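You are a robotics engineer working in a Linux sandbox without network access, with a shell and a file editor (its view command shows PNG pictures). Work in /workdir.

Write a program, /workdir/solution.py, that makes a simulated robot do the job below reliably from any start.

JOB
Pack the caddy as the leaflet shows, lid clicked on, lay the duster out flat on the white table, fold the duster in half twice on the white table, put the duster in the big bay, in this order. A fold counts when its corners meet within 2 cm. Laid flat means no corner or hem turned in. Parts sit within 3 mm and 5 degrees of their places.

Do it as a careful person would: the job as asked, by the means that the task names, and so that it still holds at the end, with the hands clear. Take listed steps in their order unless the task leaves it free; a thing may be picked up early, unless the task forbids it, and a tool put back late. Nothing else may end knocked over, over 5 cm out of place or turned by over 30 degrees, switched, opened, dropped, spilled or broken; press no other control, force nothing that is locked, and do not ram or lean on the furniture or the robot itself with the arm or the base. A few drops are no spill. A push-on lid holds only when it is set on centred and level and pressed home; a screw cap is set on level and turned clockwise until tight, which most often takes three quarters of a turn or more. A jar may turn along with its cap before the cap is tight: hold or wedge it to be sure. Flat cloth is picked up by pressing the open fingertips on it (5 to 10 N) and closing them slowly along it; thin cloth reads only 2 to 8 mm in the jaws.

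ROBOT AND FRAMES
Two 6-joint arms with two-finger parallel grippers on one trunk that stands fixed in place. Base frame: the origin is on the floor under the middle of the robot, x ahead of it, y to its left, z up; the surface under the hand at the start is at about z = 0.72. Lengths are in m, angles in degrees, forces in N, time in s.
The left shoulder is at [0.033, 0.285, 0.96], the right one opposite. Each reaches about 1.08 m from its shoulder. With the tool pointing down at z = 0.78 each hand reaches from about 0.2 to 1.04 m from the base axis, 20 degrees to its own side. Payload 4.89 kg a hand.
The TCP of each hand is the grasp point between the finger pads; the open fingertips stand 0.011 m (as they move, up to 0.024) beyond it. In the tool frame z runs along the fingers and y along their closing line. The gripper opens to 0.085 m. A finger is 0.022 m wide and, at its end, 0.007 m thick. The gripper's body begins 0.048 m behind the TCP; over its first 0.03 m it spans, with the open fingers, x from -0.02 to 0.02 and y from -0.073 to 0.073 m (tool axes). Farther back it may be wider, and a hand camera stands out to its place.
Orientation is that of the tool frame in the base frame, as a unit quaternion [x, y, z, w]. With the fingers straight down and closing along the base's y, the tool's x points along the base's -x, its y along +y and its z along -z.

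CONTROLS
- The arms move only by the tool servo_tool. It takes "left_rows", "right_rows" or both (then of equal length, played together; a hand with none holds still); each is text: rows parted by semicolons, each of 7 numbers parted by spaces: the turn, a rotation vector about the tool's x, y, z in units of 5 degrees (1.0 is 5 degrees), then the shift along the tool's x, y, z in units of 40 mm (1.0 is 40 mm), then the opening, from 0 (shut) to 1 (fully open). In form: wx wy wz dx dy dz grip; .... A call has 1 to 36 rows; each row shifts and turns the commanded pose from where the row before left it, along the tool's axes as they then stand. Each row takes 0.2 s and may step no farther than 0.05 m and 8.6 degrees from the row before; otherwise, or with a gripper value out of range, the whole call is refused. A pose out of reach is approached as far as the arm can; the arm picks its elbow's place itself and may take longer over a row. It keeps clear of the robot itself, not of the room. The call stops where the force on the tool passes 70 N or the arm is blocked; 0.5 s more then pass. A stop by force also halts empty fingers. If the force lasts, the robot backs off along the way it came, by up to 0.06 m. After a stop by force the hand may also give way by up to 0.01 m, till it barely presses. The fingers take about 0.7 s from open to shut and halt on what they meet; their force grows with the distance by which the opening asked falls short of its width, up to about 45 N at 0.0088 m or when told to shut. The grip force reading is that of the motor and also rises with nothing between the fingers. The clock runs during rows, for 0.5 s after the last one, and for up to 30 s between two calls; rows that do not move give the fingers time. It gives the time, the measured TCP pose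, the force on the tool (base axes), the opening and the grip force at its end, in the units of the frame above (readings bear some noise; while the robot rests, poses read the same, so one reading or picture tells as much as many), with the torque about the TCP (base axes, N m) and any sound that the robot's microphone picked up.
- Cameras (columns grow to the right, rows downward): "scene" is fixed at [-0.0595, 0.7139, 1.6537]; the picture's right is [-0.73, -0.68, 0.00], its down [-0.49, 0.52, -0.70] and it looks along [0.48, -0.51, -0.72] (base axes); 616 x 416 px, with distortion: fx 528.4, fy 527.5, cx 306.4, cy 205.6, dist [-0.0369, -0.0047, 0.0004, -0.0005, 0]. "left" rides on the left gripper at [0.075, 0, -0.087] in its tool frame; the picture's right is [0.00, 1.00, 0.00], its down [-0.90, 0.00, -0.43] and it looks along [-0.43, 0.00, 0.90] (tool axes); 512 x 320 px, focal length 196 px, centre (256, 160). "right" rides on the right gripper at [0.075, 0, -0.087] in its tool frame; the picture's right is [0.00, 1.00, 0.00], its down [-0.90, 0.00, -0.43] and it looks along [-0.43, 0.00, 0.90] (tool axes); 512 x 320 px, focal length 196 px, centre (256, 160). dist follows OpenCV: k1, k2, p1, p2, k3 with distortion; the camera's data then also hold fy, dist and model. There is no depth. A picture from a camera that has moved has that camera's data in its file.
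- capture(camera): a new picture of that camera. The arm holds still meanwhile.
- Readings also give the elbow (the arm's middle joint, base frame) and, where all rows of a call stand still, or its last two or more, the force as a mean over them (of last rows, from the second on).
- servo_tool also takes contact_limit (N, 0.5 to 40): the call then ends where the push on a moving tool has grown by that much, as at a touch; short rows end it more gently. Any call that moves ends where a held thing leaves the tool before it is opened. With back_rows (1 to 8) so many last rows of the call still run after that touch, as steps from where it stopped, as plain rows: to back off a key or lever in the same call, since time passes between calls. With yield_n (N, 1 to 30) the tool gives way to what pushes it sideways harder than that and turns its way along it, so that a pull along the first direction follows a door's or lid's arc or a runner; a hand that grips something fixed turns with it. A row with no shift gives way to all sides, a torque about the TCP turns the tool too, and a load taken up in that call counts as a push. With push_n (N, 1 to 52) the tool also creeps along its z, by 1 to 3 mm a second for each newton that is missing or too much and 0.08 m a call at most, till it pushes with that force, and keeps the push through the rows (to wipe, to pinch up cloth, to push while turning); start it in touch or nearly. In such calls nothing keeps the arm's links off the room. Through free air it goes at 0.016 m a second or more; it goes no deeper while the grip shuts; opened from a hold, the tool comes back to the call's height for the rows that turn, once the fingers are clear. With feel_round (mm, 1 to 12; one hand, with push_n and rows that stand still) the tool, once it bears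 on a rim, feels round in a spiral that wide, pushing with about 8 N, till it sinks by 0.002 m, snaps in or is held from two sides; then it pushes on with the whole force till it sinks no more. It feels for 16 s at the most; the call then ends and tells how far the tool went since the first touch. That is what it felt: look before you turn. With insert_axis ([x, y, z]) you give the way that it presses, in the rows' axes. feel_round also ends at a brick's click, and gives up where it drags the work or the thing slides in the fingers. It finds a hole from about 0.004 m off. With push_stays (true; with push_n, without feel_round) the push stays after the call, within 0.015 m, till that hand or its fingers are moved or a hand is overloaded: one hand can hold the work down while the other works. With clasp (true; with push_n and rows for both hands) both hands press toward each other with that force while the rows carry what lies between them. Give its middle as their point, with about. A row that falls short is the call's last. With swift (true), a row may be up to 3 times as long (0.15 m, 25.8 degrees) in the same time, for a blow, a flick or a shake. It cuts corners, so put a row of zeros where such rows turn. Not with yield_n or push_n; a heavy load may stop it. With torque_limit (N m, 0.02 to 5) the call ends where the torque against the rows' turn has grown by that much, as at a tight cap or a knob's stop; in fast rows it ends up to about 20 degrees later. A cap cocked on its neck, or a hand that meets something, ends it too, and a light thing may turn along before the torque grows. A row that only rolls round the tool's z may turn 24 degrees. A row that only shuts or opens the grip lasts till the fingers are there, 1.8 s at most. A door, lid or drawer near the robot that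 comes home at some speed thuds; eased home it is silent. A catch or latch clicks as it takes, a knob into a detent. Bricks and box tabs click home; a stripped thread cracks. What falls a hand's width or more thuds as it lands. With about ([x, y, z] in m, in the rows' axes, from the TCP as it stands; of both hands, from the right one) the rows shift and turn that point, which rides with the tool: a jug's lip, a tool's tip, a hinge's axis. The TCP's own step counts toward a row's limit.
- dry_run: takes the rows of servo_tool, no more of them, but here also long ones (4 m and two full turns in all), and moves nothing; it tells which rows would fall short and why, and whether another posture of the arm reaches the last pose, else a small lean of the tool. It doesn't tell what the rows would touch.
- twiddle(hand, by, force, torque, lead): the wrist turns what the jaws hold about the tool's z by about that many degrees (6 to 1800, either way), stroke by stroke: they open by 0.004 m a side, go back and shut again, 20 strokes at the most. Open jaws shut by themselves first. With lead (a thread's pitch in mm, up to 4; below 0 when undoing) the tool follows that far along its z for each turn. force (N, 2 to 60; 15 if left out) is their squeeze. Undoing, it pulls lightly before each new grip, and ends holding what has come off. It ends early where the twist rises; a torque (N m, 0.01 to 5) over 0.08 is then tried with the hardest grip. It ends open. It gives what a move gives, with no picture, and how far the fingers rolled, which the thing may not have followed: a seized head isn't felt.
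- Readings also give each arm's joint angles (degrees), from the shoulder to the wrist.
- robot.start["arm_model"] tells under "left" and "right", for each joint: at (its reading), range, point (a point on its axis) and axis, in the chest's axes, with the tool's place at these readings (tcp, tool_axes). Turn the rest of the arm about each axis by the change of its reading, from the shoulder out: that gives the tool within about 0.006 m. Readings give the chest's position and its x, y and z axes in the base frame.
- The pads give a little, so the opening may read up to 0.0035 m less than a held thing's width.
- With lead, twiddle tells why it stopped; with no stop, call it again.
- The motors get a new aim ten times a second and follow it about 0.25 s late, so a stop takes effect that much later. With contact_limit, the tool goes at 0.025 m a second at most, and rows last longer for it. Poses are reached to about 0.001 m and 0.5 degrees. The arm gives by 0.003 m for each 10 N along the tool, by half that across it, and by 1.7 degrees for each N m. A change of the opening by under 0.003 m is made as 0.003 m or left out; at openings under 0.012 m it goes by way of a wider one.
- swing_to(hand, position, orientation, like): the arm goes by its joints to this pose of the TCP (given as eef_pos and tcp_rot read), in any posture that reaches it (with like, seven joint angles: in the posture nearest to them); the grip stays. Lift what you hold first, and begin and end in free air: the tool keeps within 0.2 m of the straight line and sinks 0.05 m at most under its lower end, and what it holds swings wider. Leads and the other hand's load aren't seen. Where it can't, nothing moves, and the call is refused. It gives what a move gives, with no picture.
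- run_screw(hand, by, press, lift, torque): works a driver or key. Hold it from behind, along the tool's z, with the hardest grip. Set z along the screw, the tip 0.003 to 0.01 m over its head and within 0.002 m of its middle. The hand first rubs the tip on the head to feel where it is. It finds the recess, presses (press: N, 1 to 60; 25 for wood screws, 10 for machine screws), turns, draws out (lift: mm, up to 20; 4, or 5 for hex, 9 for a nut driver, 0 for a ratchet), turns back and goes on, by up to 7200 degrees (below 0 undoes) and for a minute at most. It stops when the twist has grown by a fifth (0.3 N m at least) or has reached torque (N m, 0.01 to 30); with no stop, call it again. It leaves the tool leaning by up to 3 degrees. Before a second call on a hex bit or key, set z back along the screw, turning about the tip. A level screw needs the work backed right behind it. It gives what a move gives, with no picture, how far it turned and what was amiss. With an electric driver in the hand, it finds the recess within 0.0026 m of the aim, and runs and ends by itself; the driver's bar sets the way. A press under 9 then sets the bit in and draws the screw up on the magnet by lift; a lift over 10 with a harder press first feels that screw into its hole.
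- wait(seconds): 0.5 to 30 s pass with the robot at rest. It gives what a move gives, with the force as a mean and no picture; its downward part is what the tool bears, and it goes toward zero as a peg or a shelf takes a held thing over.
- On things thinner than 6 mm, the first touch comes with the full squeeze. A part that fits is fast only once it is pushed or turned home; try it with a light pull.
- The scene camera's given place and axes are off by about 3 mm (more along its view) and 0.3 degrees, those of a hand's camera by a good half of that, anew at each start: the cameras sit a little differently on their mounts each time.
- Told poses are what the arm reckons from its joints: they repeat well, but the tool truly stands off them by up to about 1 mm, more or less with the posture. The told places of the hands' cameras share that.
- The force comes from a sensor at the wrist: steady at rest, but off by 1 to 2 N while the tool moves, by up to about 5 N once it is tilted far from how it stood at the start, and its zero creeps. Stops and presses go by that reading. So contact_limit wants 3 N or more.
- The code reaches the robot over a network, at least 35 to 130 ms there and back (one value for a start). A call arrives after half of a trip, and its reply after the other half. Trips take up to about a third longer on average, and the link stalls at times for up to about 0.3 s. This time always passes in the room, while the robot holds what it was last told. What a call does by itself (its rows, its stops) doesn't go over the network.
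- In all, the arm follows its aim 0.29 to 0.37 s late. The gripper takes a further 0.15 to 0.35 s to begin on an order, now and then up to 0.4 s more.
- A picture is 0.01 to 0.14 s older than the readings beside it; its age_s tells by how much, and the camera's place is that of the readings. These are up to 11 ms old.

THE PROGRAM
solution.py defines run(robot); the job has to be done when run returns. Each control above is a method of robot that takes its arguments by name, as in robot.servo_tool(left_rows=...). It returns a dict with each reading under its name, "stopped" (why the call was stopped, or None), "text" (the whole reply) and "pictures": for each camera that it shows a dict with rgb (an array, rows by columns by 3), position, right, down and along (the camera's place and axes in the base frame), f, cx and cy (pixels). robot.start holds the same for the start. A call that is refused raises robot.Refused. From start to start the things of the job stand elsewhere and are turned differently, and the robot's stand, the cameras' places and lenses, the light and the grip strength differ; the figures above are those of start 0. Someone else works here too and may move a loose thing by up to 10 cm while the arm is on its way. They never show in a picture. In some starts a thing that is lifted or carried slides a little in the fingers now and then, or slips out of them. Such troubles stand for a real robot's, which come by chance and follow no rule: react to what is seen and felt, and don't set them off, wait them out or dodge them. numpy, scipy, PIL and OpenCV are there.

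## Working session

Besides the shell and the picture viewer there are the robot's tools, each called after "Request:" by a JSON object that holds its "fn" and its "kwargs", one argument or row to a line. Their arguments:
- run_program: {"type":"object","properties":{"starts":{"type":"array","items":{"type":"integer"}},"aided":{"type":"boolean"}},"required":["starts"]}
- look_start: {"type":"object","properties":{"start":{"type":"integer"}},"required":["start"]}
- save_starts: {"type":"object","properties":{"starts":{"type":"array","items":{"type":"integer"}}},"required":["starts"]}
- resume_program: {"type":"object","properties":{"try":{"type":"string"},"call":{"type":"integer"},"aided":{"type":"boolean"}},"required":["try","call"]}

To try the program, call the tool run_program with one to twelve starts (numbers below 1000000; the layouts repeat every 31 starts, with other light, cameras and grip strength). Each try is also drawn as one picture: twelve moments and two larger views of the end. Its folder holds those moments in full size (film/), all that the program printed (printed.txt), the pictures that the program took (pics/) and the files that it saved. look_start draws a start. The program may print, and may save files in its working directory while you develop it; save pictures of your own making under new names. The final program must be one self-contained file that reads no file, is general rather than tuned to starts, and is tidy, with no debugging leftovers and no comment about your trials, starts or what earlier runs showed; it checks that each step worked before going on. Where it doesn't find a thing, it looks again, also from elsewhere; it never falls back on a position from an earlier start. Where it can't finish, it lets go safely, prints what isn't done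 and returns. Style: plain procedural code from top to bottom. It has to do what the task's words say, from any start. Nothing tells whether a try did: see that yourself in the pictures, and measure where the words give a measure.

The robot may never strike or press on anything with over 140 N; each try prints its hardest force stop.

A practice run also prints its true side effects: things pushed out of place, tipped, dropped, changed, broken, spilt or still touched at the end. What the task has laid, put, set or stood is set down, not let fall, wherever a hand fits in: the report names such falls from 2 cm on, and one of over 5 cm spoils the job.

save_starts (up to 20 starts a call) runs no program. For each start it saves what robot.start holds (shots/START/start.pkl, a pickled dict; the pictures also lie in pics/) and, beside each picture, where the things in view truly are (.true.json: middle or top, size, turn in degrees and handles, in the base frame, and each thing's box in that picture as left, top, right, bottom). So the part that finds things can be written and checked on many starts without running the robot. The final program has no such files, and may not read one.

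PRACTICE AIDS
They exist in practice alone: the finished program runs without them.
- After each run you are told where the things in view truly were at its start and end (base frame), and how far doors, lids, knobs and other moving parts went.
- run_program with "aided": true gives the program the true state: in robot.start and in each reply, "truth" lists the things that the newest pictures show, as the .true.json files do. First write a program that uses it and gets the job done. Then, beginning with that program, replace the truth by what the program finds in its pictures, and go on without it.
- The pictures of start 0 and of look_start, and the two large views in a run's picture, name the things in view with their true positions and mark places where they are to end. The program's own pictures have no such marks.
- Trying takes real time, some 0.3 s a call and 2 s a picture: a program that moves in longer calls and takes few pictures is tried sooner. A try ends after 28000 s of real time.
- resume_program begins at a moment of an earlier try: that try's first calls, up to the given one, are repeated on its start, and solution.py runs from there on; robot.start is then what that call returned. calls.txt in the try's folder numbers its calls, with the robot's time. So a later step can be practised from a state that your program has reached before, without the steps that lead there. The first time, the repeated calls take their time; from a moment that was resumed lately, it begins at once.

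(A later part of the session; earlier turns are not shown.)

```bash
cd /workdir; cat src/f_duster.py
```

```text
# ---------------------------------------------------------------- pinching cloth
# A grip tells where the inner finger pins the cloth ("at"), which way the outer one stands ("out"), how far
# from it ("gap") and how much lower ("step"). The outer finger then ploughs the edge up against the inner one.

BITE = 0.045
INSET = 0.019
LAYER = 0.0009


def edge_grip(edge, out, layers, overhang=0.012, bite=BITE):
    """A grip on an edge. With an overhang below zero both fingers stand on the cloth and take its top layer only."""
    gap = min(0.08, bite + max(overhang, 0.006))
    return {"at": edge + out * (overhang - gap), "out": out, "gap": gap, "step": LAYER * layers * (overhang > 0)}


def jaws_over(p, grip, gap, z=TABLE_Z + 0.008):
    """A hand turned as at p, open by gap, with its inner finger over the grip."""
    tilt = np.clip(math.degrees(grip["step"] / (gap + 0.007)), -6, 8)
    return tips_pose(grip["at"] + grip["out"] * gap / 2, z, p[3], p[4:] - grip["out"] * tilt, gap)


def sweep(hand, p, grip, first, last, stride):
    """The rows that change the opening while the inner finger stands still. The jaws lag the arm by a row."""
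    gaps = np.linspace(first, last, round(abs(last - first) / stride) + 1)
    off = where(hand) - jaws_over(p, grip, first)
    return [(jaws_over(p, grip, lagging) + off, gap) for lagging, gap in zip(gaps, [*gaps[1:], last])]


def press_evenly(robot, hand, p, grip):
    """Set the open fingertips down and tilt the hand till both bear. Gives the grip with that step."""
    gap, start = grip["gap"], jaws_over(p, grip, grip["gap"])
    go(robot, {hand: [raised(start, 0.03), start]}, opening=gap, speed=0.15, rest=1)
    unloaded = np.array([force(hand), now[hand + "_torque"]])
    path = [(start, gap)] * 6
    for _ in range(7):
        play(robot, {hand: path}, push_n=PINCH_PUSH, push_stays=True)
        push, torque = np.array([force(hand), now[hand + "_torque"]]) - unloaded
        torque -= np.cross(tips(hand) - where(hand)[:3], push)
        outer_share = 0.5 - torque[:2] @ leftward(grip["out"]) / max(push[2], 4.0) / (gap + 0.007)
        log("SHARE", hand, grip["step"], outer_share, push, tips(hand)[2] - TABLE_Z)  # dev
        if abs(outer_share - SHARE) < 0.15:
            break
        tilted = dict(grip, step=grip["step"] + float(np.clip((SHARE - outer_share) * 0.0016, -0.001, 0.001)))
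        path, grip = [(where(hand) + jaws_over(p, tilted, gap) - jaws_over(p, grip, gap), gap)] * 3, tilted
    return grip


def pinch(robot, hand, p, grip):
    """Pinch the cloth at a grip. Tells whether any is between the jaws."""
    grip = press_evenly(robot, hand, p, grip)
    play(robot, {hand: sweep(hand, p, grip, grip["gap"], 0.0, 0.004)}, push_n=PINCH_PUSH)
    move(robot, {hand: tips_pose(grip["at"], max(TABLE_Z + 0.008, tips(hand)[2] + 0.003), p[3], p[4:], 0.0)}, opening=0.0, rest=1)
    log("PINCH", hand, grip["gap"], grip["step"], p[4:], width(hand)); snap(robot, hand)  # dev
    return width(hand) > 0.0008


def stroke_flat(robot, hand, p, grip, floor):
    """Set one fingertip down to pin the cloth, and open the jaws so that the other strokes it outward."""
    start = jaws_over(p, grip, 0.013, floor + 0.009)
    go(robot, {hand: [at_height(start, where(hand)[2]), start]}, opening=0.013, speed=0.12, rest=1)
    play(robot, {hand: [(start, 0.013)] * 5}, push_n=STROKE_PUSH, push_stays=True)
    play(robot, {hand: sweep(hand, p, grip, 0.013, grip["gap"], 0.005)}, push_n=STROKE_PUSH)
    move(robot, {hand: leaned_to_reach(hand, raised(where(hand), 0.05))})


# ---------------------------------------------------------------- laying cloth
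# A lay takes one grip a hand and carries the cloth along a route till the grips' middle is at a goal.
# Each station of the route gives the share of the way and of the spin, a distance back from there and a height.
# The cloth trails under the outer fingers, so that the pinched edge falls forward when it is let go.

def hanging_route(hang, run):
    top = hang + 0.025
    return [(0.0, 0.0, 0.8 * top), (0.34, 0.34 * run, top), (0.67, 0.67 * run, top), (1.0, run, top), (1.0, 0.65 * run, 0.75 * top)]


def stroke_way(lay, hand):
    out = spun(lay["grips"][hand]["out"], lay["spin"])
    return out * math.copysign(1.0, out @ lay["way"])


def lay_poses(lay, share=1.0, back=0.0, height=0.008):
    """The hands' poses at a station; near the floor their fingertips are level, and a pose out of reach is None."""
    middle, poses = lay["middle"] + (lay["goal"] - lay["middle"]) * share - lay["way"] * back, {}
    for hand, offset in lay["offsets"].items():
        offset = spun(offset, lay["spin"] * share)
        spot, lean = (middle + offset, lay["floor"] + height, lay["poses"][hand][3] + lay["spin"] * share), -unit(offset) * lay["apart"]
        if height < 0.02:
            poses[hand] = level_pose(hand, *spot, 0.0, lean, stroke_way(lay, hand) * 0.025)
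        else:
            p = tips_pose(*spot, leaned_to_reach(hand, tips_pose(*spot, lean, 0.0))[4:], 0.0)
            poses[hand] = p if reachable(hand, p) else None
    return poses


def stations_of(lay):
    """The poses at all the stations of a lay, or None if any is out of reach."""
    stations = [lay_poses(lay, *station) for station in lay["route"] + [(1.0, 0.014, 0.016), (1.0, 0.0, 0.008)]]
    return stations if all(p is not None for station in stations for p in station.values()) else None


def span_of(lay):
    return 2 * max(map(length, lay["offsets"].values()))


def with_span(lay, span):
    return dict(lay, offsets={hand: unit(offset) * span / 2 for hand, offset in lay["offsets"].items()})


def on_clear_table(places):
    return grid_sample(*now["clear"], places).min() > 0.5


def hands_clear(poses, gap, beside=()):
    """Whether hands at these poses are clear of the things on the table and of each other."""
    balls = [gripper_balls(p, gap) for p in poses.values()]
    if len(balls) == 2:
        (left, left_radii), (right, right_radii) = balls
        if (np.linalg.norm(left[:, None] - right, axis=2) - left_radii[:, None] - right_radii).min() < 0.012:
            return False
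    return all(clearance(*hand, beside) > 0.006 for hand in balls)


def plan_lay(grips, spin, way, goal, route, **details):
    """Plan a lay that turns the cloth by spin and ends going along way. Gives None where the arms cannot do it."""
    middle = np.mean([grip["at"] for grip in grips.values()], axis=0)
    offsets = {hand: grip["at"] - middle for hand, grip in grips.items()}
    lay = {"grips": grips, "middle": middle, "offsets": offsets, "spin": wrap(spin), "way": way, "goal": goal, "route": route,
           "floor": TABLE_Z, "into": (), "apart": 0.0, "stroke": 0.084, "poses": {}, "cost": 0.0, **details}
    if len(grips) == 2:
        line = wrap(heading(offsets["left"]) - 90)
        if abs(line) > 110 or abs(line + lay["spin"]) > 110:
            return None
        lay["apart"], lay["cost"] = float(np.clip((0.22 - span_of(lay)) * 100, 0, 8)), abs(line) / 90
    for hand, grip in grips.items():
        options = []
        for yaw in wrap(heading(grip["out"]) - 90, 180) + np.array([-180, 0, 180]):
            start = level_pose(hand, grip["at"], TABLE_Z + 0.008, yaw, 0.0, -unit(offsets[hand]) * lay["apart"], grip["out"] * grip["gap"] * 0.6)
            end = None if start is None else lay_poses(dict(lay, poses={hand: start}, offsets={hand: offsets[hand]}))[hand]
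            if end is not None and toward(yaw) @ offsets[hand] <= max(0.0, span_of(lay) - 0.1):
                options.append((max(abs(yaw), abs(end[3])) / 180 + (length(start[4:]) + length(end[4:])) / 25, start))
        if not options or not on_clear_table([grip["at"], grip["at"] + grip["out"] * (grip["gap"] + 0.006)]):
            return None
        cost, lay["poses"][hand] = min(options, key=lambda option: option[0])
        lay["cost"] += cost
    stations = stations_of(lay)
    opened = {hand: jaws_over(p, grips[hand], grips[hand]["gap"]) for hand, p in lay["poses"].items()}
    if stations and hands_clear(opened, BITE + 0.02) and all(hands_clear(station, 0.03, lay["into"]) for station in stations):
        return lay
    return None


def routes_of(stations):
    return {hand: [station[hand] for station in stations] for hand in stations[0]}


def approach(poses):
    """The stations that bring the hands over these poses; an idle hand goes to rest."""
    return [{hand: leaned_to_reach(hand, at_height(where(hand), max(0.92, where(hand)[2]))) for hand in HANDS},
            {hand: leaned_to_reach(hand, at_height(poses[hand], 0.92)) if hand in poses else rest_pose(hand) for hand in HANDS},
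            {hand: raised(poses[hand], 0.05) if hand in poses else rest_pose(hand) for hand in HANDS}]


def arms_can(robot, lay):
    """Ask the robot whether its arms get through all the stations of a lay."""
    rows = {}
    for hand in HANDS:
        route = [station.get(hand, rest_pose(hand)) for station in approach(lay["poses"]) + [lay["poses"]] + stations_of(lay)]
        route = [where(hand)] + [p for a, b in zip(route, route[1:]) for p in (a, (a + b) / 2)] + route[-1:]
        rows[hand + "_rows"] = ";".join(row_text(a, b, 0.04) for a, b in zip(route, route[1:]))
    try:
        return "fall short" not in robot.dry_run(**rows)["text"]
    except robot.Refused:
        return False


def take_hold(robot, lays):
    """Pinch the cloth for the cheapest of these lays that the arms can do, and give that lay."""
    lays = sorted((lay for lay in lays if lay), key=lambda lay: lay["cost"])
    lay = next((lay for lay in lays[:14] if arms_can(robot, lay)), None)
    if lay is None:
        raise Trouble("the duster is out of reach")
    log_lay(lay)  # dev
    now["opening"].update({hand: grip["gap"] for hand, grip in lay["grips"].items()})
    go(robot, routes_of(approach(lay["poses"])))
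    for hand, grip in lay["grips"].items():
        if not pinch(robot, hand, lay["poses"][hand], grip):
            raise Trouble("the pinch did not take")
    return lay


def carry_through(robot, stations, speed=0.15):
    go(robot, routes_of(stations), speed=speed, rest=2)
    if min(width(hand) for hand in stations[0]) < 0.0005:
        raise Trouble("the duster slipped")


def let_go(robot, lay):
    """Open the jaws forward, lift them off, and stroke each pinched edge flat."""
    ends = {hand: where(hand) for hand in lay["grips"]}
    strokes = {hand: {"at": tips(hand)[:2], "out": stroke_way(lay, hand), "gap": lay["stroke"], "step": 0.0} for hand in ends}
    for hand in ends: snap(robot, hand)  # dev
    play(robot, {hand: sweep(hand, p, strokes[hand], 0.0, 0.04, 0.008) for hand, p in ends.items()})
    move(robot, {hand: leaned_to_reach(hand, raised(where(hand), 0.05)) for hand in ends})
    for hand in ends: snap(robot, hand)  # dev
    for hand, stroke in strokes.items():
        stroke_flat(robot, hand, ends[hand], dict(stroke, at=stroke["at"] - stroke["out"] * STROKE_BACK, step=STROKE_STEP), lay["floor"])
        snap(robot, hand)  # dev


def drop_everything(robot):
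    """Put down whatever cloth is held, and lift the hands."""
    holding = [hand for hand in HANDS if 0.0005 < width(hand) and now["opening"][hand] < 0.001]
    if any(tips(hand)[2] > TABLE_Z + 0.04 for hand in holding):
        way = now["spot"] - np.mean([tips(hand)[:2] for hand in holding], axis=0)
        routes = {hand: [where(hand), leaned_to_reach(hand, shifted(where(hand), way))] if hand in holding else
                  [leaned_to_reach(hand, at_height(where(hand), max(0.92, where(hand)[2]))), rest_pose(hand)] for hand in HANDS}
        move(robot, routes, speed=0.15)
        move(robot, {hand: raised(where(hand), min(0.0, TABLE_Z + 0.015 - tips(hand)[2])) for hand in holding}, speed=0.15)
        now["duster"] = now["spot"]
    set_jaws(robot, HANDS, 0.06, 2)
    move(robot, {hand: leaned_to_reach(hand, at_height(where(hand), max(0.86, where(hand)[2]))) for hand in HANDS})


# ---------------------------------------------------------------- laying the duster out

def overhead(robot, spot, height=0.5, yaw=0.0):
    routes = {"left": rest_pose("left"), "right": viewpoint("right", spot, height, yaw)}
    go(robot, {hand: [leaned_to_reach(hand, at_height(where(hand), max(where(hand)[2], 0.92))), p] for hand, p in routes.items()},
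       opening=FULL_OPEN, rest=1)
    return snap(robot, "right")


def find_work_spot(robot):
    """Note where the white table is clear, and the middle of a clear stretch that is as near to both arms as can be."""
    caddy = now["places"]["caddy"][:2]
    grid = make_grid(caddy + [-0.45, -1.0], caddy + [0.55, -0.13], 0.005)
    clear = np.zeros(grid["shape"], bool)
    for ahead in (-0.08, 0.16):
        colour, seen = from_above(overhead(robot, caddy + [ahead, -0.46]), grid, TABLE_Z)
        white = (np.abs(depth_and_hue(colour)[0]) < 0.13) & (colour.mean(-1) > 0.45)
        clear |= seen & (white | ndimage.binary_dilation(yellowness(colour) > 0.5, iterations=3))
    clear = ndimage.binary_fill_holes(clear) & ~ndimage.binary_opening(~clear, iterations=2)
    now["heap"], now["clear"] = None, (grid, clear)
    for room in ((84, 88), (80, 80), (72, 72)):
        spots = grid_places(grid)[ndimage.minimum_filter(clear, room, mode="constant")]
        if len(spots):
            now["spot"] = now["duster"] = spots[np.argmin(np.linalg.norm(spots - [0.47, 0.1], axis=1))]
            log("SPOT", now["spot"], now["spot"] - TRUTH.get("white table", {"top": [0, 0]})["top"][:2], room)  # dev
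            return
    raise Trouble("there is no room on the table for the duster")


def shows_whole(view, outline):
    rim = with_height(outline + 0.008 * np.array([unit(point) for point in outline - outline.mean(0)]), CLOTH_Z)
    return sample(view["free"], project(view, rim)).min() > 0.99


def look_at_duster(robot, yaw=0.0):
    """The duster's outline, seen whole from above if that can be had."""
    outline = None
    for height in (0.49, 0.52, 0.6):
        view = overhead(robot, now["duster"], height, yaw)
        outline = duster_outline([view], now["duster"], 0.45)
        if outline is not None:
            now["duster"] = (outline.min(0) + outline.max(0)) / 2
            if shows_whole(view, outline):
                break
    if outline is None:
        raise Trouble("the duster is not to be seen")
    return outline


def corner_doubt(corner):
    """Near 0 for a clean corner of the duster; larger where it looks more like the end of a fold."""
    return abs(corner["angle"] - 90) / 20 + corner["blunt"] / 0.004 + corner["crooked"] / 0.002


def outline_grip(outline, near, out, top_only):
    """A grip where a line through `near` along `out` leaves the outline."""
    aside, ahead = np.abs((outline - near) @ leftward(out)), (outline - near) @ out
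    edge, farthest = [ahead[(aside < half) & (np.abs(ahead) < 0.07)].max(initial=-0.02) for half in (0.0015, 0.012)]
    return edge_grip(near + out * edge, out, 1, -0.012 if top_only else farthest - edge + 0.01)


def hem_ends(outline, corner, way):
    """From a corner, the point of the outline that is farthest along one of its hems, and how good a line the two make."""
    walk = outline[(corner["index"] + way * np.arange(min(480, len(outline) * 2 // 3))) % len(outline)]
    along = fit_line(walk[4:max(60, int(1000 * corner["hems"][way < 0]))])[1]
    forward, inward = (walk - corner["point"]) @ along, (walk - corner["point"]) @ leftward(along) * way
    worth = np.where(np.hypot(forward, inward) < DUSTER_SIDE + 0.012, forward - np.abs(inward), -1.0)
    worth += 0.5 * np.minimum.accumulate(np.minimum(0.0, inward + 0.01 + 0.08 * forward))
    best = int(np.argmax(worth))
    return walk[best], float(worth[best])


def opening_lays(outline, top_only):
    """Two-handed lays by a corner and a point as far as can be along one of its hems."""
    lays, corners = [], outline_corners(outline)
    for corner in corners:
        for side in (1, -1):
            end, worth = hem_ends(outline, corner, side)
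            along, whole = unit(end - corner["point"]), worth > 0.28
            out = -side * leftward(along)
            if not whole and any(other["angle"] < 110 and length(other["point"] - end) < 0.03 for other in corners):
                end = end - along * 0.03
            cost = corner_doubt(corner) + (DUSTER_SIDE - worth) / 0.05
            cost += 2.5 * all(any(length(point - held) < 0.08 for held in now["held"]) for point in (end, corner["point"]))
            if length(end - corner["point"]) < 0.17 or cost > 11:
                continue
            grips = [outline_grip(outline, point, out, top_only) for point in (corner["point"] + along * INSET, end - along * INSET)]
            for left, right in (grips, grips[::-1]):
                ahead = -leftward(unit(left["at"] - right["at"]))
                way = np.array([-math.copysign(1.0, ahead @ out), 0.0])
                for shorter in (0.0, 0.04, 0.08):
                    lay = plan_lay({"left": left, "right": right}, -heading(ahead), way, now["spot"] + way * (DUSTER_SIDE / 2 - BITE),
                                   hanging_route(0.3, 0.36 - shorter), whole=whole)
                    if lay:
                        lays.append(dict(lay, cost=lay["cost"] / 3 + cost + shorter / 0.1))
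                        lays[-1]["note"] = (corner_doubt(corner), worth, top_only)  # dev
                        break
    return lays


def dragging_lays(outline, top_only):
    """One-handed lays that draw the duster out by a corner, so that the corner opposite trails free."""
    lays, way = [], np.array([0.0, -1.0])
    for corner in outline_corners(outline):
        grip = outline_grip(outline, corner["point"], corner["out"], top_only)
        for twist in (0, 45, -45, 135, -135, 180):
            lay = plan_lay({"right": grip}, heading(way) - heading(-corner["out"]) + twist, way, now["spot"] + way * 0.22, hanging_route(0.42, 0.44))
            if lay:
                jutting = length(corner["point"] - outline.mean(0))
                lays.append(dict(lay, cost=lay["cost"] / 2 + corner_doubt(corner) - jutting / 0.05 + abs(twist) / 90))
                lays[-1]["note"] = (corner_doubt(corner), twist, top_only)  # dev
    return lays


def drawn_taut(robot, lay):
    """Part the hands till the hem between them is straight. Gives the lay with the span that leaves it just slack."""
    widest = DUSTER_SIDE - 2 * INSET if lay["whole"] else 0.36
    apart = lay_poses(with_span(lay, widest), *lay["route"][3])
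    if widest - span_of(lay) < 0.004 or any(p is None for p in apart.values()):
        return lay
    taut = move(robot, apart, speed=0.014, contact_limit=3)
    span = length((tips("left") - tips("right"))[:2]) - 0.008 * bool(taut)
    log("SPAN", span_of(lay), span, taut)  # dev
    wider = dict(with_span(lay, span), goal=lay["goal"] - [0.0, max(0.0, span - 0.3) / 2])
    return wider if stations_of(wider) else lay


def hang_and_lay(robot, lay):
    lay = with_span(lay, max(0.0, span_of(lay) - 0.003))
    carry_through(robot, stations_of(lay)[:4], 0.18)
    now["duster"] = now["spot"]
    if len(lay["grips"]) == 2:
        lay = drawn_taut(robot, lay)
    carry_through(robot, stations_of(lay)[3:4])
    carry_through(robot, stations_of(lay)[4:], 0.13)
    now["held"] = [tips(hand)[:2] for hand in lay["grips"]]
    let_go(robot, lay)


def is_flat(sheet, leeway=1.0):
    return (np.abs(sheet["sides"] - DUSTER_SIDE).max() < 0.012 * leeway and sheet["corner gaps"].max() < 0.01 * leeway
            and sheet["hem gaps"].max() < 0.007 * leeway and 1 - sheet["area"] / DUSTER_SIDE ** 2 < 0.05 * leeway)


def lay_out_flat(robot):
    """Lay the duster again and again till it is flat; the longer it gets no better, the more freely the grips are chosen."""
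    chance, best, stalled, dragged, now["held"] = np.random.default_rng(0), 0.0, 0, False, []
    for count in range(ROUNDS):
        outline = look_at_duster(robot)
        sheet = fit_sheet(outline)
        log("SHEET", sheet["area"] / DUSTER_SIDE ** 2, sheet["sides"], sheet["corner gaps"], sheet["hem gaps"], true_skew(sheet))  # dev
        if is_flat(sheet):
            return
        stalled = 0 if sheet["area"] > min(best + 0.004, 0.08) else stalled + 1
        best = max(best - 0.002, sheet["area"])
        top_only, dearer = (stalled + TOP_FIRST) % 2 == 1, 20 if dragged else 8 - min(stalled, 2)
        lays = opening_lays(outline, top_only) + [dict(lay, cost=lay["cost"] + dearer) for lay in dragging_lays(outline, top_only)]
        try:
            lay = take_hold(robot, [dict(lay, cost=lay["cost"] + chance.uniform(0, min(stalled, 4))) for lay in lays])
            dragged = len(lay["grips"]) == 1
            hang_and_lay(robot, lay)
        except Trouble as trouble:
            log("TROUBLE", trouble)  # dev
            drop_everything(robot)
    raise Trouble("the duster would not lie flat")


# ---------------------------------------------------------------- folding

def measure_sheet(robot):
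    """The sheet as seen from two opposite sides, which cancels the error in how the camera sits."""
    first, second = [fit_sheet(look_at_duster(robot, yaw)) for yaw in (-90.0, 90.0)]
    order = min((np.roll(np.arange(4), k) for k in range(4)), key=lambda order: length(first["corners"] - second["corners"][order]))
    sheet = dict(first, corners=(first["corners"] + second["corners"][order]) / 2, sides=(first["sides"] + second["sides"][order]) / 2)
    log("SHEET2", sheet["area"] / DUSTER_SIDE ** 2, sheet["sides"], sheet["corner gaps"], sheet["hem gaps"], second["middle"] - first["middle"], sheet["corners"])  # dev
    return sheet


def folding_lays(sheet, layers):
    """Lays that take two corners over onto the two opposite, if need be after drawing the whole sheet nearer.

    Of a folded sheet the open corner is pinched first; that draws the other one in a little."""
    lays, travel = [], DUSTER_SIDE - 2 * BITE
    for i in np.flatnonzero(sheet["sides"] < sheet["sides"].min() + 0.05):
        a, b, beyond_b, beyond_a = np.roll(sheet["corners"], -i, axis=0)
        out, way = -leftward(unit(b - a)), leftward(unit(beyond_b - beyond_a))
        if layers > 1 and (b - a) @ now["open sides"][0] > 0:
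            a, b, beyond_b, beyond_a = b, a, beyond_a, beyond_b
        grips = [edge_grip(edge, out, layers) for edge in (a + unit(b - a) * INSET, b - unit(b - a) * (INSET + 0.003 * layers))]
        for hands in (HANDS, HANDS[::-1]):
            for pull in (0.0, 0.04, 0.08, 0.12):
                targets = np.array([beyond_a, beyond_b]) - way * pull
                folded = np.vstack([targets, targets - way * DUSTER_SIDE / 2])
                route = [(0.0, pull - 0.01, 0.045)] * (pull > 0) + [(1.0, travel - 0.03, 0.045), (1.0, travel / 2, 0.07), (1.0, 0.07, 0.055)]
                lay = plan_lay(dict(zip(hands, grips)), heading(way) - heading(-out), way, targets.mean(0) - way * BITE, route,
                               targets=dict(zip(hands, targets)))
                if lay and on_clear_table(folded + np.sign(folded - folded.mean(0)) * 0.025):
                    remote = max(0.0, length(folded.mean(0) - now["shoulder"][PACKER][:2]) - 0.78)
                    lays.append(dict(lay, cost=lay["cost"] + pull / 0.08 + remote / 0.02 + 3 * abs(way[0]) * (layers == 1)))
                    lays[-1]["note"] = (pull, remote)  # dev
    return lays


def hem_offset(view, corner, along, out, reach):
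    """How far out from a line that begins at a corner the duster's hem really runs; 0 if it does not show."""
    offsets = np.arange(-reach, reach, 0.0005)
    pixels = project(view, with_height(corner + np.linspace(0.012, 0.055, 12)[:, None, None] * along + offsets[:, None] * out, CLOTH_Z))
    yellow, free = sample(yellowness(view["colour"]), pixels) > 0.4, sample(view["free"], pixels) > 0.99
    edges = [offsets[1:][row].max() for row in yellow[:, :-1] & ~yellow[:, 1:] & free[:, 1:] if row.any()]
    return float(np.median(edges)) if len(edges) > 5 else 0.0


def aimed(robot, lay, layers):
    """Look at the two corners that lie ahead of the hands, and give the lay that ends on them."""
    way, ends = lay["way"], {}
    for hand, corner in lay["targets"].items():
        view, side = snap(robot, hand), unit(spun(lay["offsets"][hand], lay["spin"]))
        for along, out, reach in ((-side, way, 0.05), (-way, side, 0.03), (-side, way, 0.015)):
            corner = corner + out * hem_offset(view, corner, along, out, reach)
        log("TARGET", hand, corner, corner - lay["targets"][hand], (K()[np.argsort(np.linalg.norm(K()[:, :2] - corner, axis=1))[:2], :2] - corner) @ np.array([way, side]).T)  # dev
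        ends[hand] = corner - way * (BITE + FOLD_SHORT) - side * INSET
    line = ends["left"] - ends["right"]
    better = dict(with_span(lay, min(span_of(lay), length(line))), goal=(ends["left"] + ends["right"]) / 2,
                  spin=wrap(heading(line) - heading(lay["offsets"]["left"])))
    if layers > 1:
        hand = next(iter(ends))
        offset = spun(better["offsets"][hand], better["spin"])
        better["goal"] = ends[hand] - offset + unit(offset) * FOLD_OUT
    return better if stations_of(better) else lay


def fold_in_half(robot, sheet, layers):
    """Fold the sheet over and give it as it then lies."""
    lay = take_hold(robot, folding_lays(sheet, layers))
    lay = with_span(lay, span_of(lay) - 0.002)
    carry_through(robot, stations_of(lay)[:1], 0.1)
    for hand, grip in lay["grips"].items(): left_behind(robot, hand, grip)  # dev
    carry_through(robot, stations_of(lay)[1:-2], 0.1)
    lay = aimed(robot, lay, layers)
    carry_through(robot, stations_of(lay)[-2:], 0.06)
    let_go(robot, lay)
    now["open sides"] = now["open sides"][:layers - 1] + [lay["way"]]
    log_fold(lay, layers)  # dev
    now["duster"] = lay["goal"] - lay["way"] * (DUSTER_SIDE / 4 - BITE)
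    return measure_sheet(robot)


# ---------------------------------------------------------------- into the bay

def left_behind(robot, hand, grip):
    """How much of the table under a pinch still shows cloth once the pinch has been peeled back."""
    view = snap(robot, hand)
    along, aside = np.meshgrid(np.linspace(-0.008, 0.008, 9), np.linspace(-0.012, 0.012, 9))
    patch = grip["at"] + along[..., None] * grip["out"] + aside[..., None] * leftward(grip["out"])
    share = float(np.mean(sample(yellowness(view["colour"]), project(view, with_height(patch, CLOTH_Z))) > 0.4))
    log("BEHIND", hand, share, K()[:, 2])  # dev
    return share


def put_in_bay(robot, sheet):
    """Take the folded duster by its four corners and draw it down into the bay."""
    caddy, corners, lays = now["places"]["caddy"], sheet["corners"], []
    tip = corners[np.argmax(corners @ sum(now["open sides"]))]
    grip = edge_grip(tip, unit(tip - sheet["middle"]), 2, bite=BAY_BITE)
    reach = length(grip["at"] - sheet["middle"])
    for way in (toward(caddy[2] + angle) for angle in (45, 135, 225, 315)):
        lays.append(plan_lay({PACKER: grip}, heading(way) - heading(grip["out"]), way, in_base(caddy, BAY_MIDDLE) + way * reach,
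                             hanging_route(reach + 0.13, reach + 0.15), floor=FLOOR_Z, into=["caddy"], stroke=0.078))
    lay = take_hold(robot, lays)
    carry_through(robot, [{PACKER: raised(shifted(where(PACKER), -grip["out"] * 0.03), 0.04)}], 0.1)
    left_behind(robot, PACKER, grip)
    carry_through(robot, stations_of(lay)[:4])
    snap(robot, PACKER)  # dev
    carry_through(robot, stations_of(lay)[4:], 0.1)
    let_go(robot, lay)
    look_over(robot, in_base(caddy, BAY_MIDDLE), 0.42)
```

```bash
cd /workdir; cat src/a_motion.py src/b_pictures.py src/e_duster_look.py
```

```text
"""Pack the polishing caddy, then lay out the duster, fold it twice and put it in the big bay."""
import math

import cv2
import numpy as np
from scipy import ndimage
from scipy.optimize import least_squares
from scipy.spatial.transform import Rotation

HANDS = ("left", "right")
SIDE = {"left": 1.0, "right": -1.0}
TABLE_Z = 0.72
FULL_OPEN = 0.085
CAMERA_ON_TOOL = np.array([0.075, 0.0, -0.087])

# What the program knows: the newest readings, what each hand was last told, and what it has seen.
now = {}


class Trouble(Exception):
    """A step that could not be done."""


# ---------------------------------------------------------------- geometry
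# A pose is [x, y, z, yaw, lean x, lean y]: the TCP, the turn about the fingers' axis (0: closing
# along the base's y), and the degrees by which the fingers point ahead and to the left of down.

def unit(v):
    v = np.asarray(v, float)
    return v / max(np.linalg.norm(v), 1e-12)


def length(v):
    return float(np.linalg.norm(v))


def heading(v):
    return math.degrees(math.atan2(v[1], v[0]))


def toward(degrees):
    return np.array([math.cos(math.radians(degrees)), math.sin(math.radians(degrees))])


def leftward(v):
    return np.array([-v[1], v[0]])


def wrap(angle, period=360.0):
    return (angle + period / 2) % period - period / 2


def turn(vector_in_degrees):
    return Rotation.from_rotvec(vector_in_degrees, degrees=True).as_matrix()


def pose(xy, z, yaw=0.0, lean=(0.0, 0.0)):
    return np.array([xy[0], xy[1], z, yaw, lean[0], lean[1]], float)


def raised(p, by):
    return p + [0, 0, by, 0, 0, 0]


def at_height(p, z):
    return raised(p, z - p[2])


def shifted(p, by):
    return p + [by[0], by[1], 0, 0, 0, 0]


def spun(v, degrees):
    v, (c, s) = np.asarray(v, float), toward(degrees)
    return np.stack([c * v[..., 0] - s * v[..., 1], s * v[..., 0] + c * v[..., 1]], -1)


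def axes(p):
    return turn([p[5], -p[4], 0]) @ turn([0, 0, p[3]]) @ np.diag([-1.0, 1.0, -1.0])


def pose_from_axes(position, frame, near_yaw):
    z = frame[:, 2]
    lean = unit(z[:2]) * math.degrees(math.atan2(length(z[:2]), -z[2]))
    upright = turn([lean[1], -lean[0], 0]).T @ frame
    return pose(position, position[2], near_yaw + wrap(heading(-upright[:, 0]) - near_yaw), lean)


def tip_length(width):
    """How far the fingertips stand beyond the TCP at an opening; they swing on an arc."""
    return math.sqrt(0.057 ** 2 - (width / 2 - 0.006) ** 2) - 0.0327


def tips_pose(xy, z, yaw, lean, gap):
    """The pose that puts the lowest edge of the fingertips at height z over xy."""
    p = pose(xy, z, yaw, lean)
    frame = axes(p)
    p[:3] -= frame[:, 2] * tip_length(gap)
    return raised(p, 0.011 * abs(frame[2, 0]) + (gap / 2 + 0.007) * abs(frame[2, 1]))


def arm_stretch(hand, p):
    """For a pose: how far the wrist is from the shoulder, and the angle of the last joint."""
    frame = axes(p)
    wrist = p[:3] - 0.242 * frame[:, 2] - now["shoulder"][hand]
    offset = math.degrees(math.asin(min(1.0, 0.134 / length(wrist[:2]))))
    ahead = toward(heading(wrist) + SIDE[hand] * offset)
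    across = np.append(leftward(ahead), 0.0)
    link = unit(np.cross(frame[:, 2], across))
    inner = wrist - 0.1 * link
    roll = math.degrees(math.atan2(-link @ frame[:, 1], -link @ frame[:, 0]))
    rough = p[3] - heading(ahead)
    return math.hypot(inner[:2] @ ahead, inner[2]), rough + wrap(roll - rough)


def reachable(hand, p):
    stretch, roll = arm_stretch(hand, p)
    return 0.165 < stretch < 0.805 and abs(roll) < 168


def outward(hand, p):
    return unit(p[:2] - now["shoulder"][hand][:2])


def leaned_to_reach(hand, p):
    """The pose, with the fingers pointing away from the shoulder or toward it as far as is needed to reach it."""
    way = outward(hand, p) * (1 if arm_stretch(hand, p)[0] > 0.5 else -1)
    for extra in range(0, 46, 3):
        leaned = np.concatenate([p[:4], p[4:] + extra * way])
        if 0.16 < arm_stretch(hand, leaned)[0] < 0.8:
            break
    return leaned


def level_poses(hand, xy, z, yaw, gap, lean=(0.0, 0.0), stroke=(0.0, 0.0), most=35):
    """The poses that have both fingertips level over xy and stay in reach through a stroke, the most upright first."""
    for extra in sorted(range(-most, most + 1, 5), key=abs):
        p = tips_pose(xy, z, yaw, np.array(lean) + toward(yaw) * extra, gap)
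        if reachable(hand, p) and reachable(hand, shifted(p, stroke)):
            yield p


def level_pose(*arguments):
    return next(level_poses(*arguments), None)


def rest_pose(hand):
    return pose([0.45, 0.45 if hand == "left" else -0.57], 1.08)


# ---------------------------------------------------------------- moving

def note(reply):
    now.update({key: value for key, value in reply.items() if key != "pictures"})
    now["clicks"] += sum(sound in line for line in reply.get("text", "").splitlines() if line.startswith("heard")
                         for sound in ("snap", "click"))
    return reply


def where(hand):
    frame = Rotation.from_quat(now[hand + "_tcp_rot"]).as_matrix()
    return pose_from_axes(np.array(now[hand + "_eef_pos"]), frame, now["yaw"][hand])


def tips(hand):
    p = where(hand)
    return p[:3] + axes(p)[:, 2] * tip_length(width(hand))


def width(hand):
    return now[hand + "_grip_width"]


def force(hand):
    return np.array(now[hand + "_force"])


def row_text(a, b, opening):
    frame = axes(a)
    spin = Rotation.from_matrix(frame.T @ axes(b)).as_rotvec(degrees=True) / 5
    shift = frame.T @ (b[:3] - a[:3]) / 0.04
    return " ".join("%.5f" % v for v in (*spin, *shift, min(1.0, max(0.0, opening / FULL_OPEN))))


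def play(robot, paths, **options):
    """Play, for each hand, a list of (pose, opening), one a row. Gives why it stopped, or None."""
    count = len(next(iter(paths.values())))
    last = {hand: where(hand) for hand in paths}
    for first in range(0, count, 36):
        rows = {}
        for hand, path in paths.items():
            texts = []
            for p, opening in path[first:first + 36]:
                texts.append(row_text(last[hand], p, opening))
                last[hand], now["opening"][hand] = p, opening
            rows[hand + "_rows"] = ";".join(texts)
        reply = note(robot.servo_tool(**rows, **options))
        for hand in paths:
            now["yaw"][hand] = (now["yaw"][hand] + last[hand][3]) / 2
            now["yaw"][hand] = where(hand)[3]
        if reply["stopped"]:
            return reply["stopped"]
    return None


def move(robot, routes, speed=0.22, rest=0, opening=None, **options):
    """Move the hands together through their lists of poses, with a soft start and end."""
    routes = {hand: np.vstack([where(hand), route]) for hand, route in routes.items()}
    cost = np.zeros(len(next(iter(routes.values()))) - 1)
    for route in routes.values():
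        legs = np.diff(route, axis=0)
        turning = np.abs(legs[:, 3]) + np.linalg.norm(legs[:, 4:], axis=1)
        cost = np.maximum(cost, np.maximum(np.linalg.norm(legs[:, :3], axis=1) / (0.2 * speed), turning / 8.3))
    marks = np.concatenate([[0.0], np.cumsum(cost + 1e-6)])
    strides = np.ones(max(1, math.ceil(marks[-1])))
    if marks[-1] > 2:
        strides = np.concatenate([[0.5], strides[1:], [0.5]])
    times = np.cumsum(np.concatenate([strides, np.zeros(rest)])) / strides.sum() * marks[-1]
    paths = {}
    for hand, route in routes.items():
        gap = now["opening"][hand] if opening is None else opening
        paths[hand] = [(p, gap) for p in np.stack([np.interp(times, marks, c) for c in route.T], 1)]
    return play(robot, paths, **options)


def miss(hand, p):
    """How far the hand is from a pose, with 1 degree counted as 1 mm."""
    error = where(hand) - p
    return max(length(error[:3]), length(error[3:]) / 1000)


def go(robot, routes, **options):
    """Move through free air and make sure that the hands got there."""
    stopped = move(robot, routes, **options)
    ends = {hand: np.atleast_2d(route)[-1] for hand, route in routes.items()}
    if not stopped and any(miss(hand, end) > 0.006 for hand, end in ends.items()):
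        stopped = move(robot, ends, **{**options, "rest": 1})
    if stopped or any(miss(hand, end) > 0.008 for hand, end in ends.items()):
        raise Trouble("the arm did not get where it was sent" + (" (%s)" % stopped if stopped else ""))


def set_jaws(robot, hands, opening, rows=1, **options):
    paths = {}
    for hand in hands:
        gaps = np.linspace(min(width(hand), FULL_OPEN), opening, rows + 1)[1:]
        paths[hand] = [(where(hand), gap) for gap in gaps]
    return play(robot, paths, **options)


def begin(robot):
    now.clear()
    now.update({"clicks": 0, "places": {}, "feet": {}, "in holder": {"brush", "stick"}, "packed": [], "jaws off": 0.0, "felt": 0.0,
                "open sides": []})
    note(robot.start)
    now["mount"] = {hand: np.zeros(6) for hand in HANDS}
    now["yaw"] = {hand: 0.0 for hand in HANDS}
    now["opening"] = {hand: FULL_OPEN for hand in HANDS}
    chest = np.array(robot.start["chest position"])
    now["shoulder"] = {hand: chest + [0.06, 0.42 * SIDE[hand], 0.0] for hand in HANDS}


# ---------------------------------------------------------------- pictures

def snap(robot, hand):
    """A picture from a hand's camera, with the hand's pose and a mask of what its gripper leaves free."""
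    view = dict(robot.capture(camera=hand)["pictures"][hand])
    view["hand"], view["pose"], view["width"] = hand, where(hand), width(hand)
    view = remounted(view, now["mount"][hand])
    view["free"] = gripper_free(view)
    view["colour"] = balanced(view)
    return view


def remounted(view, error):
    """The view from a camera that sits off by this shift (m) and turn (degrees) in its own axes."""
    frame = np.stack([view["right"], view["down"], view["along"]], 1).astype(float)
    right, down, along = (frame @ turn(error[3:])).T
    return dict(view, position=view["position"] + frame @ error[:3], right=right, down=down, along=along)


def gripper_free(view):
    """Where in a hand's picture the gripper itself is not."""
    rows, columns = view["rgb"].shape[:2]
    half = view["width"] / 2
    reach = tip_length(view["width"])
    hidden = np.zeros((rows, columns), np.uint8)
    frame, tcp = axes(view["pose"]), view["pose"][:3]
    pad = [(x, y, z) for x in (-0.014, 0.014) for y in (half - 0.002, half + 0.011) for z in (reach + 0.003, -0.02)]
    link = [(x, y, z) for x in (-0.016, 0.018) for y, z in ((half - 0.003, reach - 0.03), (half + 0.022, reach - 0.026),
                                                           (0.075, -0.06), (0.012, -0.055))]
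    body = [(x, y, z) for x in (-0.03, 0.022) for y in (0.0, 0.045) for z in (-0.046, -0.06)]
    for part in (pad, link, body):
        for side in (-1, 1):
            points = project(view, tcp + (np.array(part) * [1, side, 1]) @ frame.T)
            cv2.fillConvexPoly(hidden, cv2.convexHull(np.round(points).astype(np.int32)), 1)
    return hidden == 0


def balanced(view):
    """The picture's colours, scaled so that the white table reads about (1, 1, 1)."""
    rgb = view["rgb"].astype(np.float32)
    pixels = rgb[view["free"]][::7]
    red, green, blue = pixels.T
    total = red + green + blue + 1
    pale = (np.abs((red - blue) / total - 0.04) < 0.085) & (np.abs((2 * green - red - blue) / total) < 0.05) & (blue > 70)
    if pale.mean() > 0.1:
        now["white", view["hand"]] = np.median(pixels[pale], axis=0)
    return rgb / now.get(("white", view["hand"]), np.float32([195, 183, 170]))


def project(view, points):
    """The pixels (column, row) at which points of the base frame show."""
    d = np.asarray(points, float) - view["position"]
    depth = np.maximum(d @ view["along"], 1e-3)
    return np.stack([view["f"] * (d @ view["right"]) / depth + view["cx"] - 0.5,
                     view["f"] * (d @ view["down"]) / depth + view["cy"] - 0.5], -1)


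def on_level(view, pixels, z):
    """The points at height z that show at these pixels."""
    pixels = np.asarray(pixels, float)
    rays = (view["along"] + (pixels[..., :1] + 0.5 - view["cx"]) / view["f"] * view["right"]
            + (pixels[..., 1:] + 0.5 - view["cy"]) / view["f"] * view["down"])
    return view["position"] + rays * (z - view["position"][2]) / np.minimum(rays[..., 2:], -1e-3)


def make_grid(low, high, cell):
    """A map of the table: rows run along x and columns along y."""
    shape = np.ceil((np.array(high[:2]) - low[:2]) / cell).astype(int)
    return {"low": np.array(low[:2], float), "cell": cell, "shape": tuple(shape)}


def grid_places(grid, cells=None):
    cells = np.moveaxis(np.indices(grid["shape"]), 0, -1) if cells is None else np.asarray(cells, float)
    return grid["low"] + cells * grid["cell"]


def grid_sample(grid, values, places, outside=0.0):
    cells = (np.asarray(places, float)[..., :2] - grid["low"]) / grid["cell"]
    return ndimage.map_coordinates(values.astype(np.float32), np.moveaxis(np.atleast_2d(cells), -1, 0),
                                   order=1, cval=outside)


def with_height(places, z):
    places = np.asarray(places, float)[..., :2]
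    return np.concatenate([places, np.full(places.shape[:-1] + (1,), z)], -1)


def from_above(view, grid, z):
    """A picture redrawn on a map at height z, and the cells that it really shows."""
    pixels = project(view, with_height(grid_places(grid), z)).astype(np.float32)
    colour = cv2.remap(view["colour"], pixels[..., 0], pixels[..., 1], cv2.INTER_LINEAR)
    seen = cv2.remap(view["free"].astype(np.float32), pixels[..., 0], pixels[..., 1], cv2.INTER_LINEAR) > 0.999
    return colour, seen


def viewpoint(hand, target, height, yaw=0.0, slant=0.0):
    """A pose from which the camera, this high over the target, has it in the picture's clear upper part."""
    ahead = toward(yaw)
    for back in np.arange(0.0, 0.5, 0.03):
        away = unit(np.array(target[:2]) - now["shoulder"][hand][:2])
        camera = np.append(target[:2] - ahead * height * math.tan(math.radians(slant)) - away * back, TABLE_Z + height)
        sight = np.array(target[:2]) - camera[:2]
        p = pose(camera, 0.0, yaw, unit(sight) * math.degrees(math.atan2(length(sight), height)) - 10 * ahead)
        p[:3] = camera - axes(p) @ CAMERA_ON_TOOL
        if arm_stretch(hand, p)[0] < 0.8:
            break
    return p


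# ---------------------------------------------------------------- seeing the duster

DUSTER_SIDE = 0.33
CLOTH_Z = TABLE_Z + 0.002


def yellowness(colour):
    """About 0 on the table and 1 on the duster."""
    red, green, blue = np.moveaxis(colour, -1, 0)
    depth = (green - blue) / (green + blue + 0.05)
    hue = (red - green) / np.maximum(red - blue, 0.02)
    return np.clip(depth / 0.6, 0, 1) * np.clip((0.5 - hue) / 0.1, 0, 1)


def duster_outline(views, middle, half=0.36, z=CLOTH_Z, enough=0.4):
    """The duster's outline on the table as points 1 mm apart, anticlockwise; None if it does not show."""
    grid = make_grid(middle - half, middle + half, 0.001)
    least, seen = np.ones(grid["shape"], np.float32), np.zeros(grid["shape"], bool)
    for view in views:
        colour, shown = from_above(view, grid, z)
        least = np.where(shown, np.minimum(least, yellowness(colour)), least)
        seen |= shown
    mask = (cv2.GaussianBlur(least * seen, (0, 0), 1.0) > enough).astype(np.uint8)
    contours = cv2.findContours(mask, cv2.RETR_EXTERNAL, cv2.CHAIN_APPROX_NONE)[0]
    if not contours or max(map(cv2.contourArea, contours)) < 5000:
        return None
    contour = max(contours, key=cv2.contourArea)
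    points = ndimage.gaussian_filter1d(grid_places(grid, contour[:, 0, ::-1]), 1.5, axis=0, mode="wrap")
    points = points if signed_area(points) > 0 else points[::-1]
    closed = np.vstack([points, points[:1]])
    run = np.concatenate([[0], np.cumsum(np.linalg.norm(np.diff(closed, axis=0), axis=1))])
    return np.stack([np.interp(np.arange(0, run[-1], 0.001), run, c) for c in closed.T], 1)


def signed_area(points):
    following = np.roll(points, -1, axis=0)
    return 0.5 * float(np.sum(points[:, 0] * following[:, 1] - points[:, 1] * following[:, 0]))


def fit_line(points):
    """A line's middle, its direction from the first point to the last, and the worst misfit."""
    middle = points.mean(0)
    direction = np.linalg.svd(points - middle, full_matrices=False)[2][0]
    direction = direction * np.sign(direction @ (points[-1] - points[0]))
    return middle, direction, float(np.abs((points - middle) @ leftward(direction)).max())


def crossing(a, along_a, b, along_b):
    return a + along_a * ((b - a) @ leftward(along_b)) / (along_a @ leftward(along_b))


def outline_corners(outline):
    """The outline's points that jut out, each with its angle, its bluntness and its two hems."""
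    count = len(outline)
    before, after = np.roll(outline, 16, axis=0) - outline, np.roll(outline, -16, axis=0) - outline
    angles = np.degrees(np.arctan2(after[:, 0] * before[:, 1] - after[:, 1] * before[:, 0], (after * before).sum(1))) % 360
    corners = []
    for i in np.flatnonzero((angles == ndimage.minimum_filter1d(angles, 25, mode="wrap")) & (angles < 150)):
        sides = [outline[(i + way * np.arange(min(320, count // 2))) % count] for way in (1, -1)]
        lines = [fit_line(side[4:28]) for side in sides]
        angle = (heading(lines[1][1]) - heading(lines[0][1])) % 360
        if not 15 < angle < 160:
            continue
        tip = crossing(*lines[0][:2], *lines[1][:2])
        hems = [next((n for n in range(20, len(side), 5) if fit_line(side[4:n])[2] > 0.0025), len(side)) / 1000 for side in sides]
        corners.append({"index": i, "point": outline[i], "tip": tip, "angle": angle, "out": -unit(lines[0][1] + lines[1][1]),
                        "blunt": float(np.linalg.norm(outline - tip, axis=1).min()), "crooked": max(lines[0][2], lines[1][2]),
                        "hems": hems, "ways": [lines[0][1], lines[1][1]]})
    return corners


def fit_sheet(outline):
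    """The four-sided figure that the outline follows, and how far the cloth falls short of it."""
    box = cv2.boxPoints(cv2.minAreaRect(outline.astype(np.float32))).astype(float)
    corners = box if signed_area(box) > 0 else box[::-1]
    for band in (0.03, 0.012, 0.006):
        lines = []
        for a, b in zip(corners, np.roll(corners, -1, axis=0)):
            along, across = (outline - a) @ unit(b - a) / length(b - a), (outline - a) @ leftward(unit(b - a))
            near = (along > 0.1) & (along < 0.9) & (np.abs(across) < band)
            lines.append(fit_line(outline[near][np.argsort(along[near])])[:2] if near.sum() > 30 else (a, unit(b - a)))
        fitted = np.array([crossing(*lines[i - 1], *lines[i]) for i in range(4)])
        if np.abs(fitted - corners).max() < 0.04:
            corners = fitted
    following = np.roll(corners, -1, axis=0)
    hems = [a + np.linspace(0.15, 0.85, 30)[:, None] * (b - a) for a, b in zip(corners, following)]
    return {"corners": corners, "middle": corners.mean(0), "sides": np.linalg.norm(following - corners, axis=1),
            "area": signed_area(outline), "outline": outline,
            "tips": np.array([outline[np.argmax(outline @ out)] + 0.003 * out for out in map(unit, corners - corners.mean(0))]),
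            "corner gaps": np.array([np.linalg.norm(outline - c, axis=1).min() for c in corners]),
            "hem gaps": np.array([np.linalg.norm(outline[:, None] - hem, axis=2).min(0).max() for hem in hems])}
```

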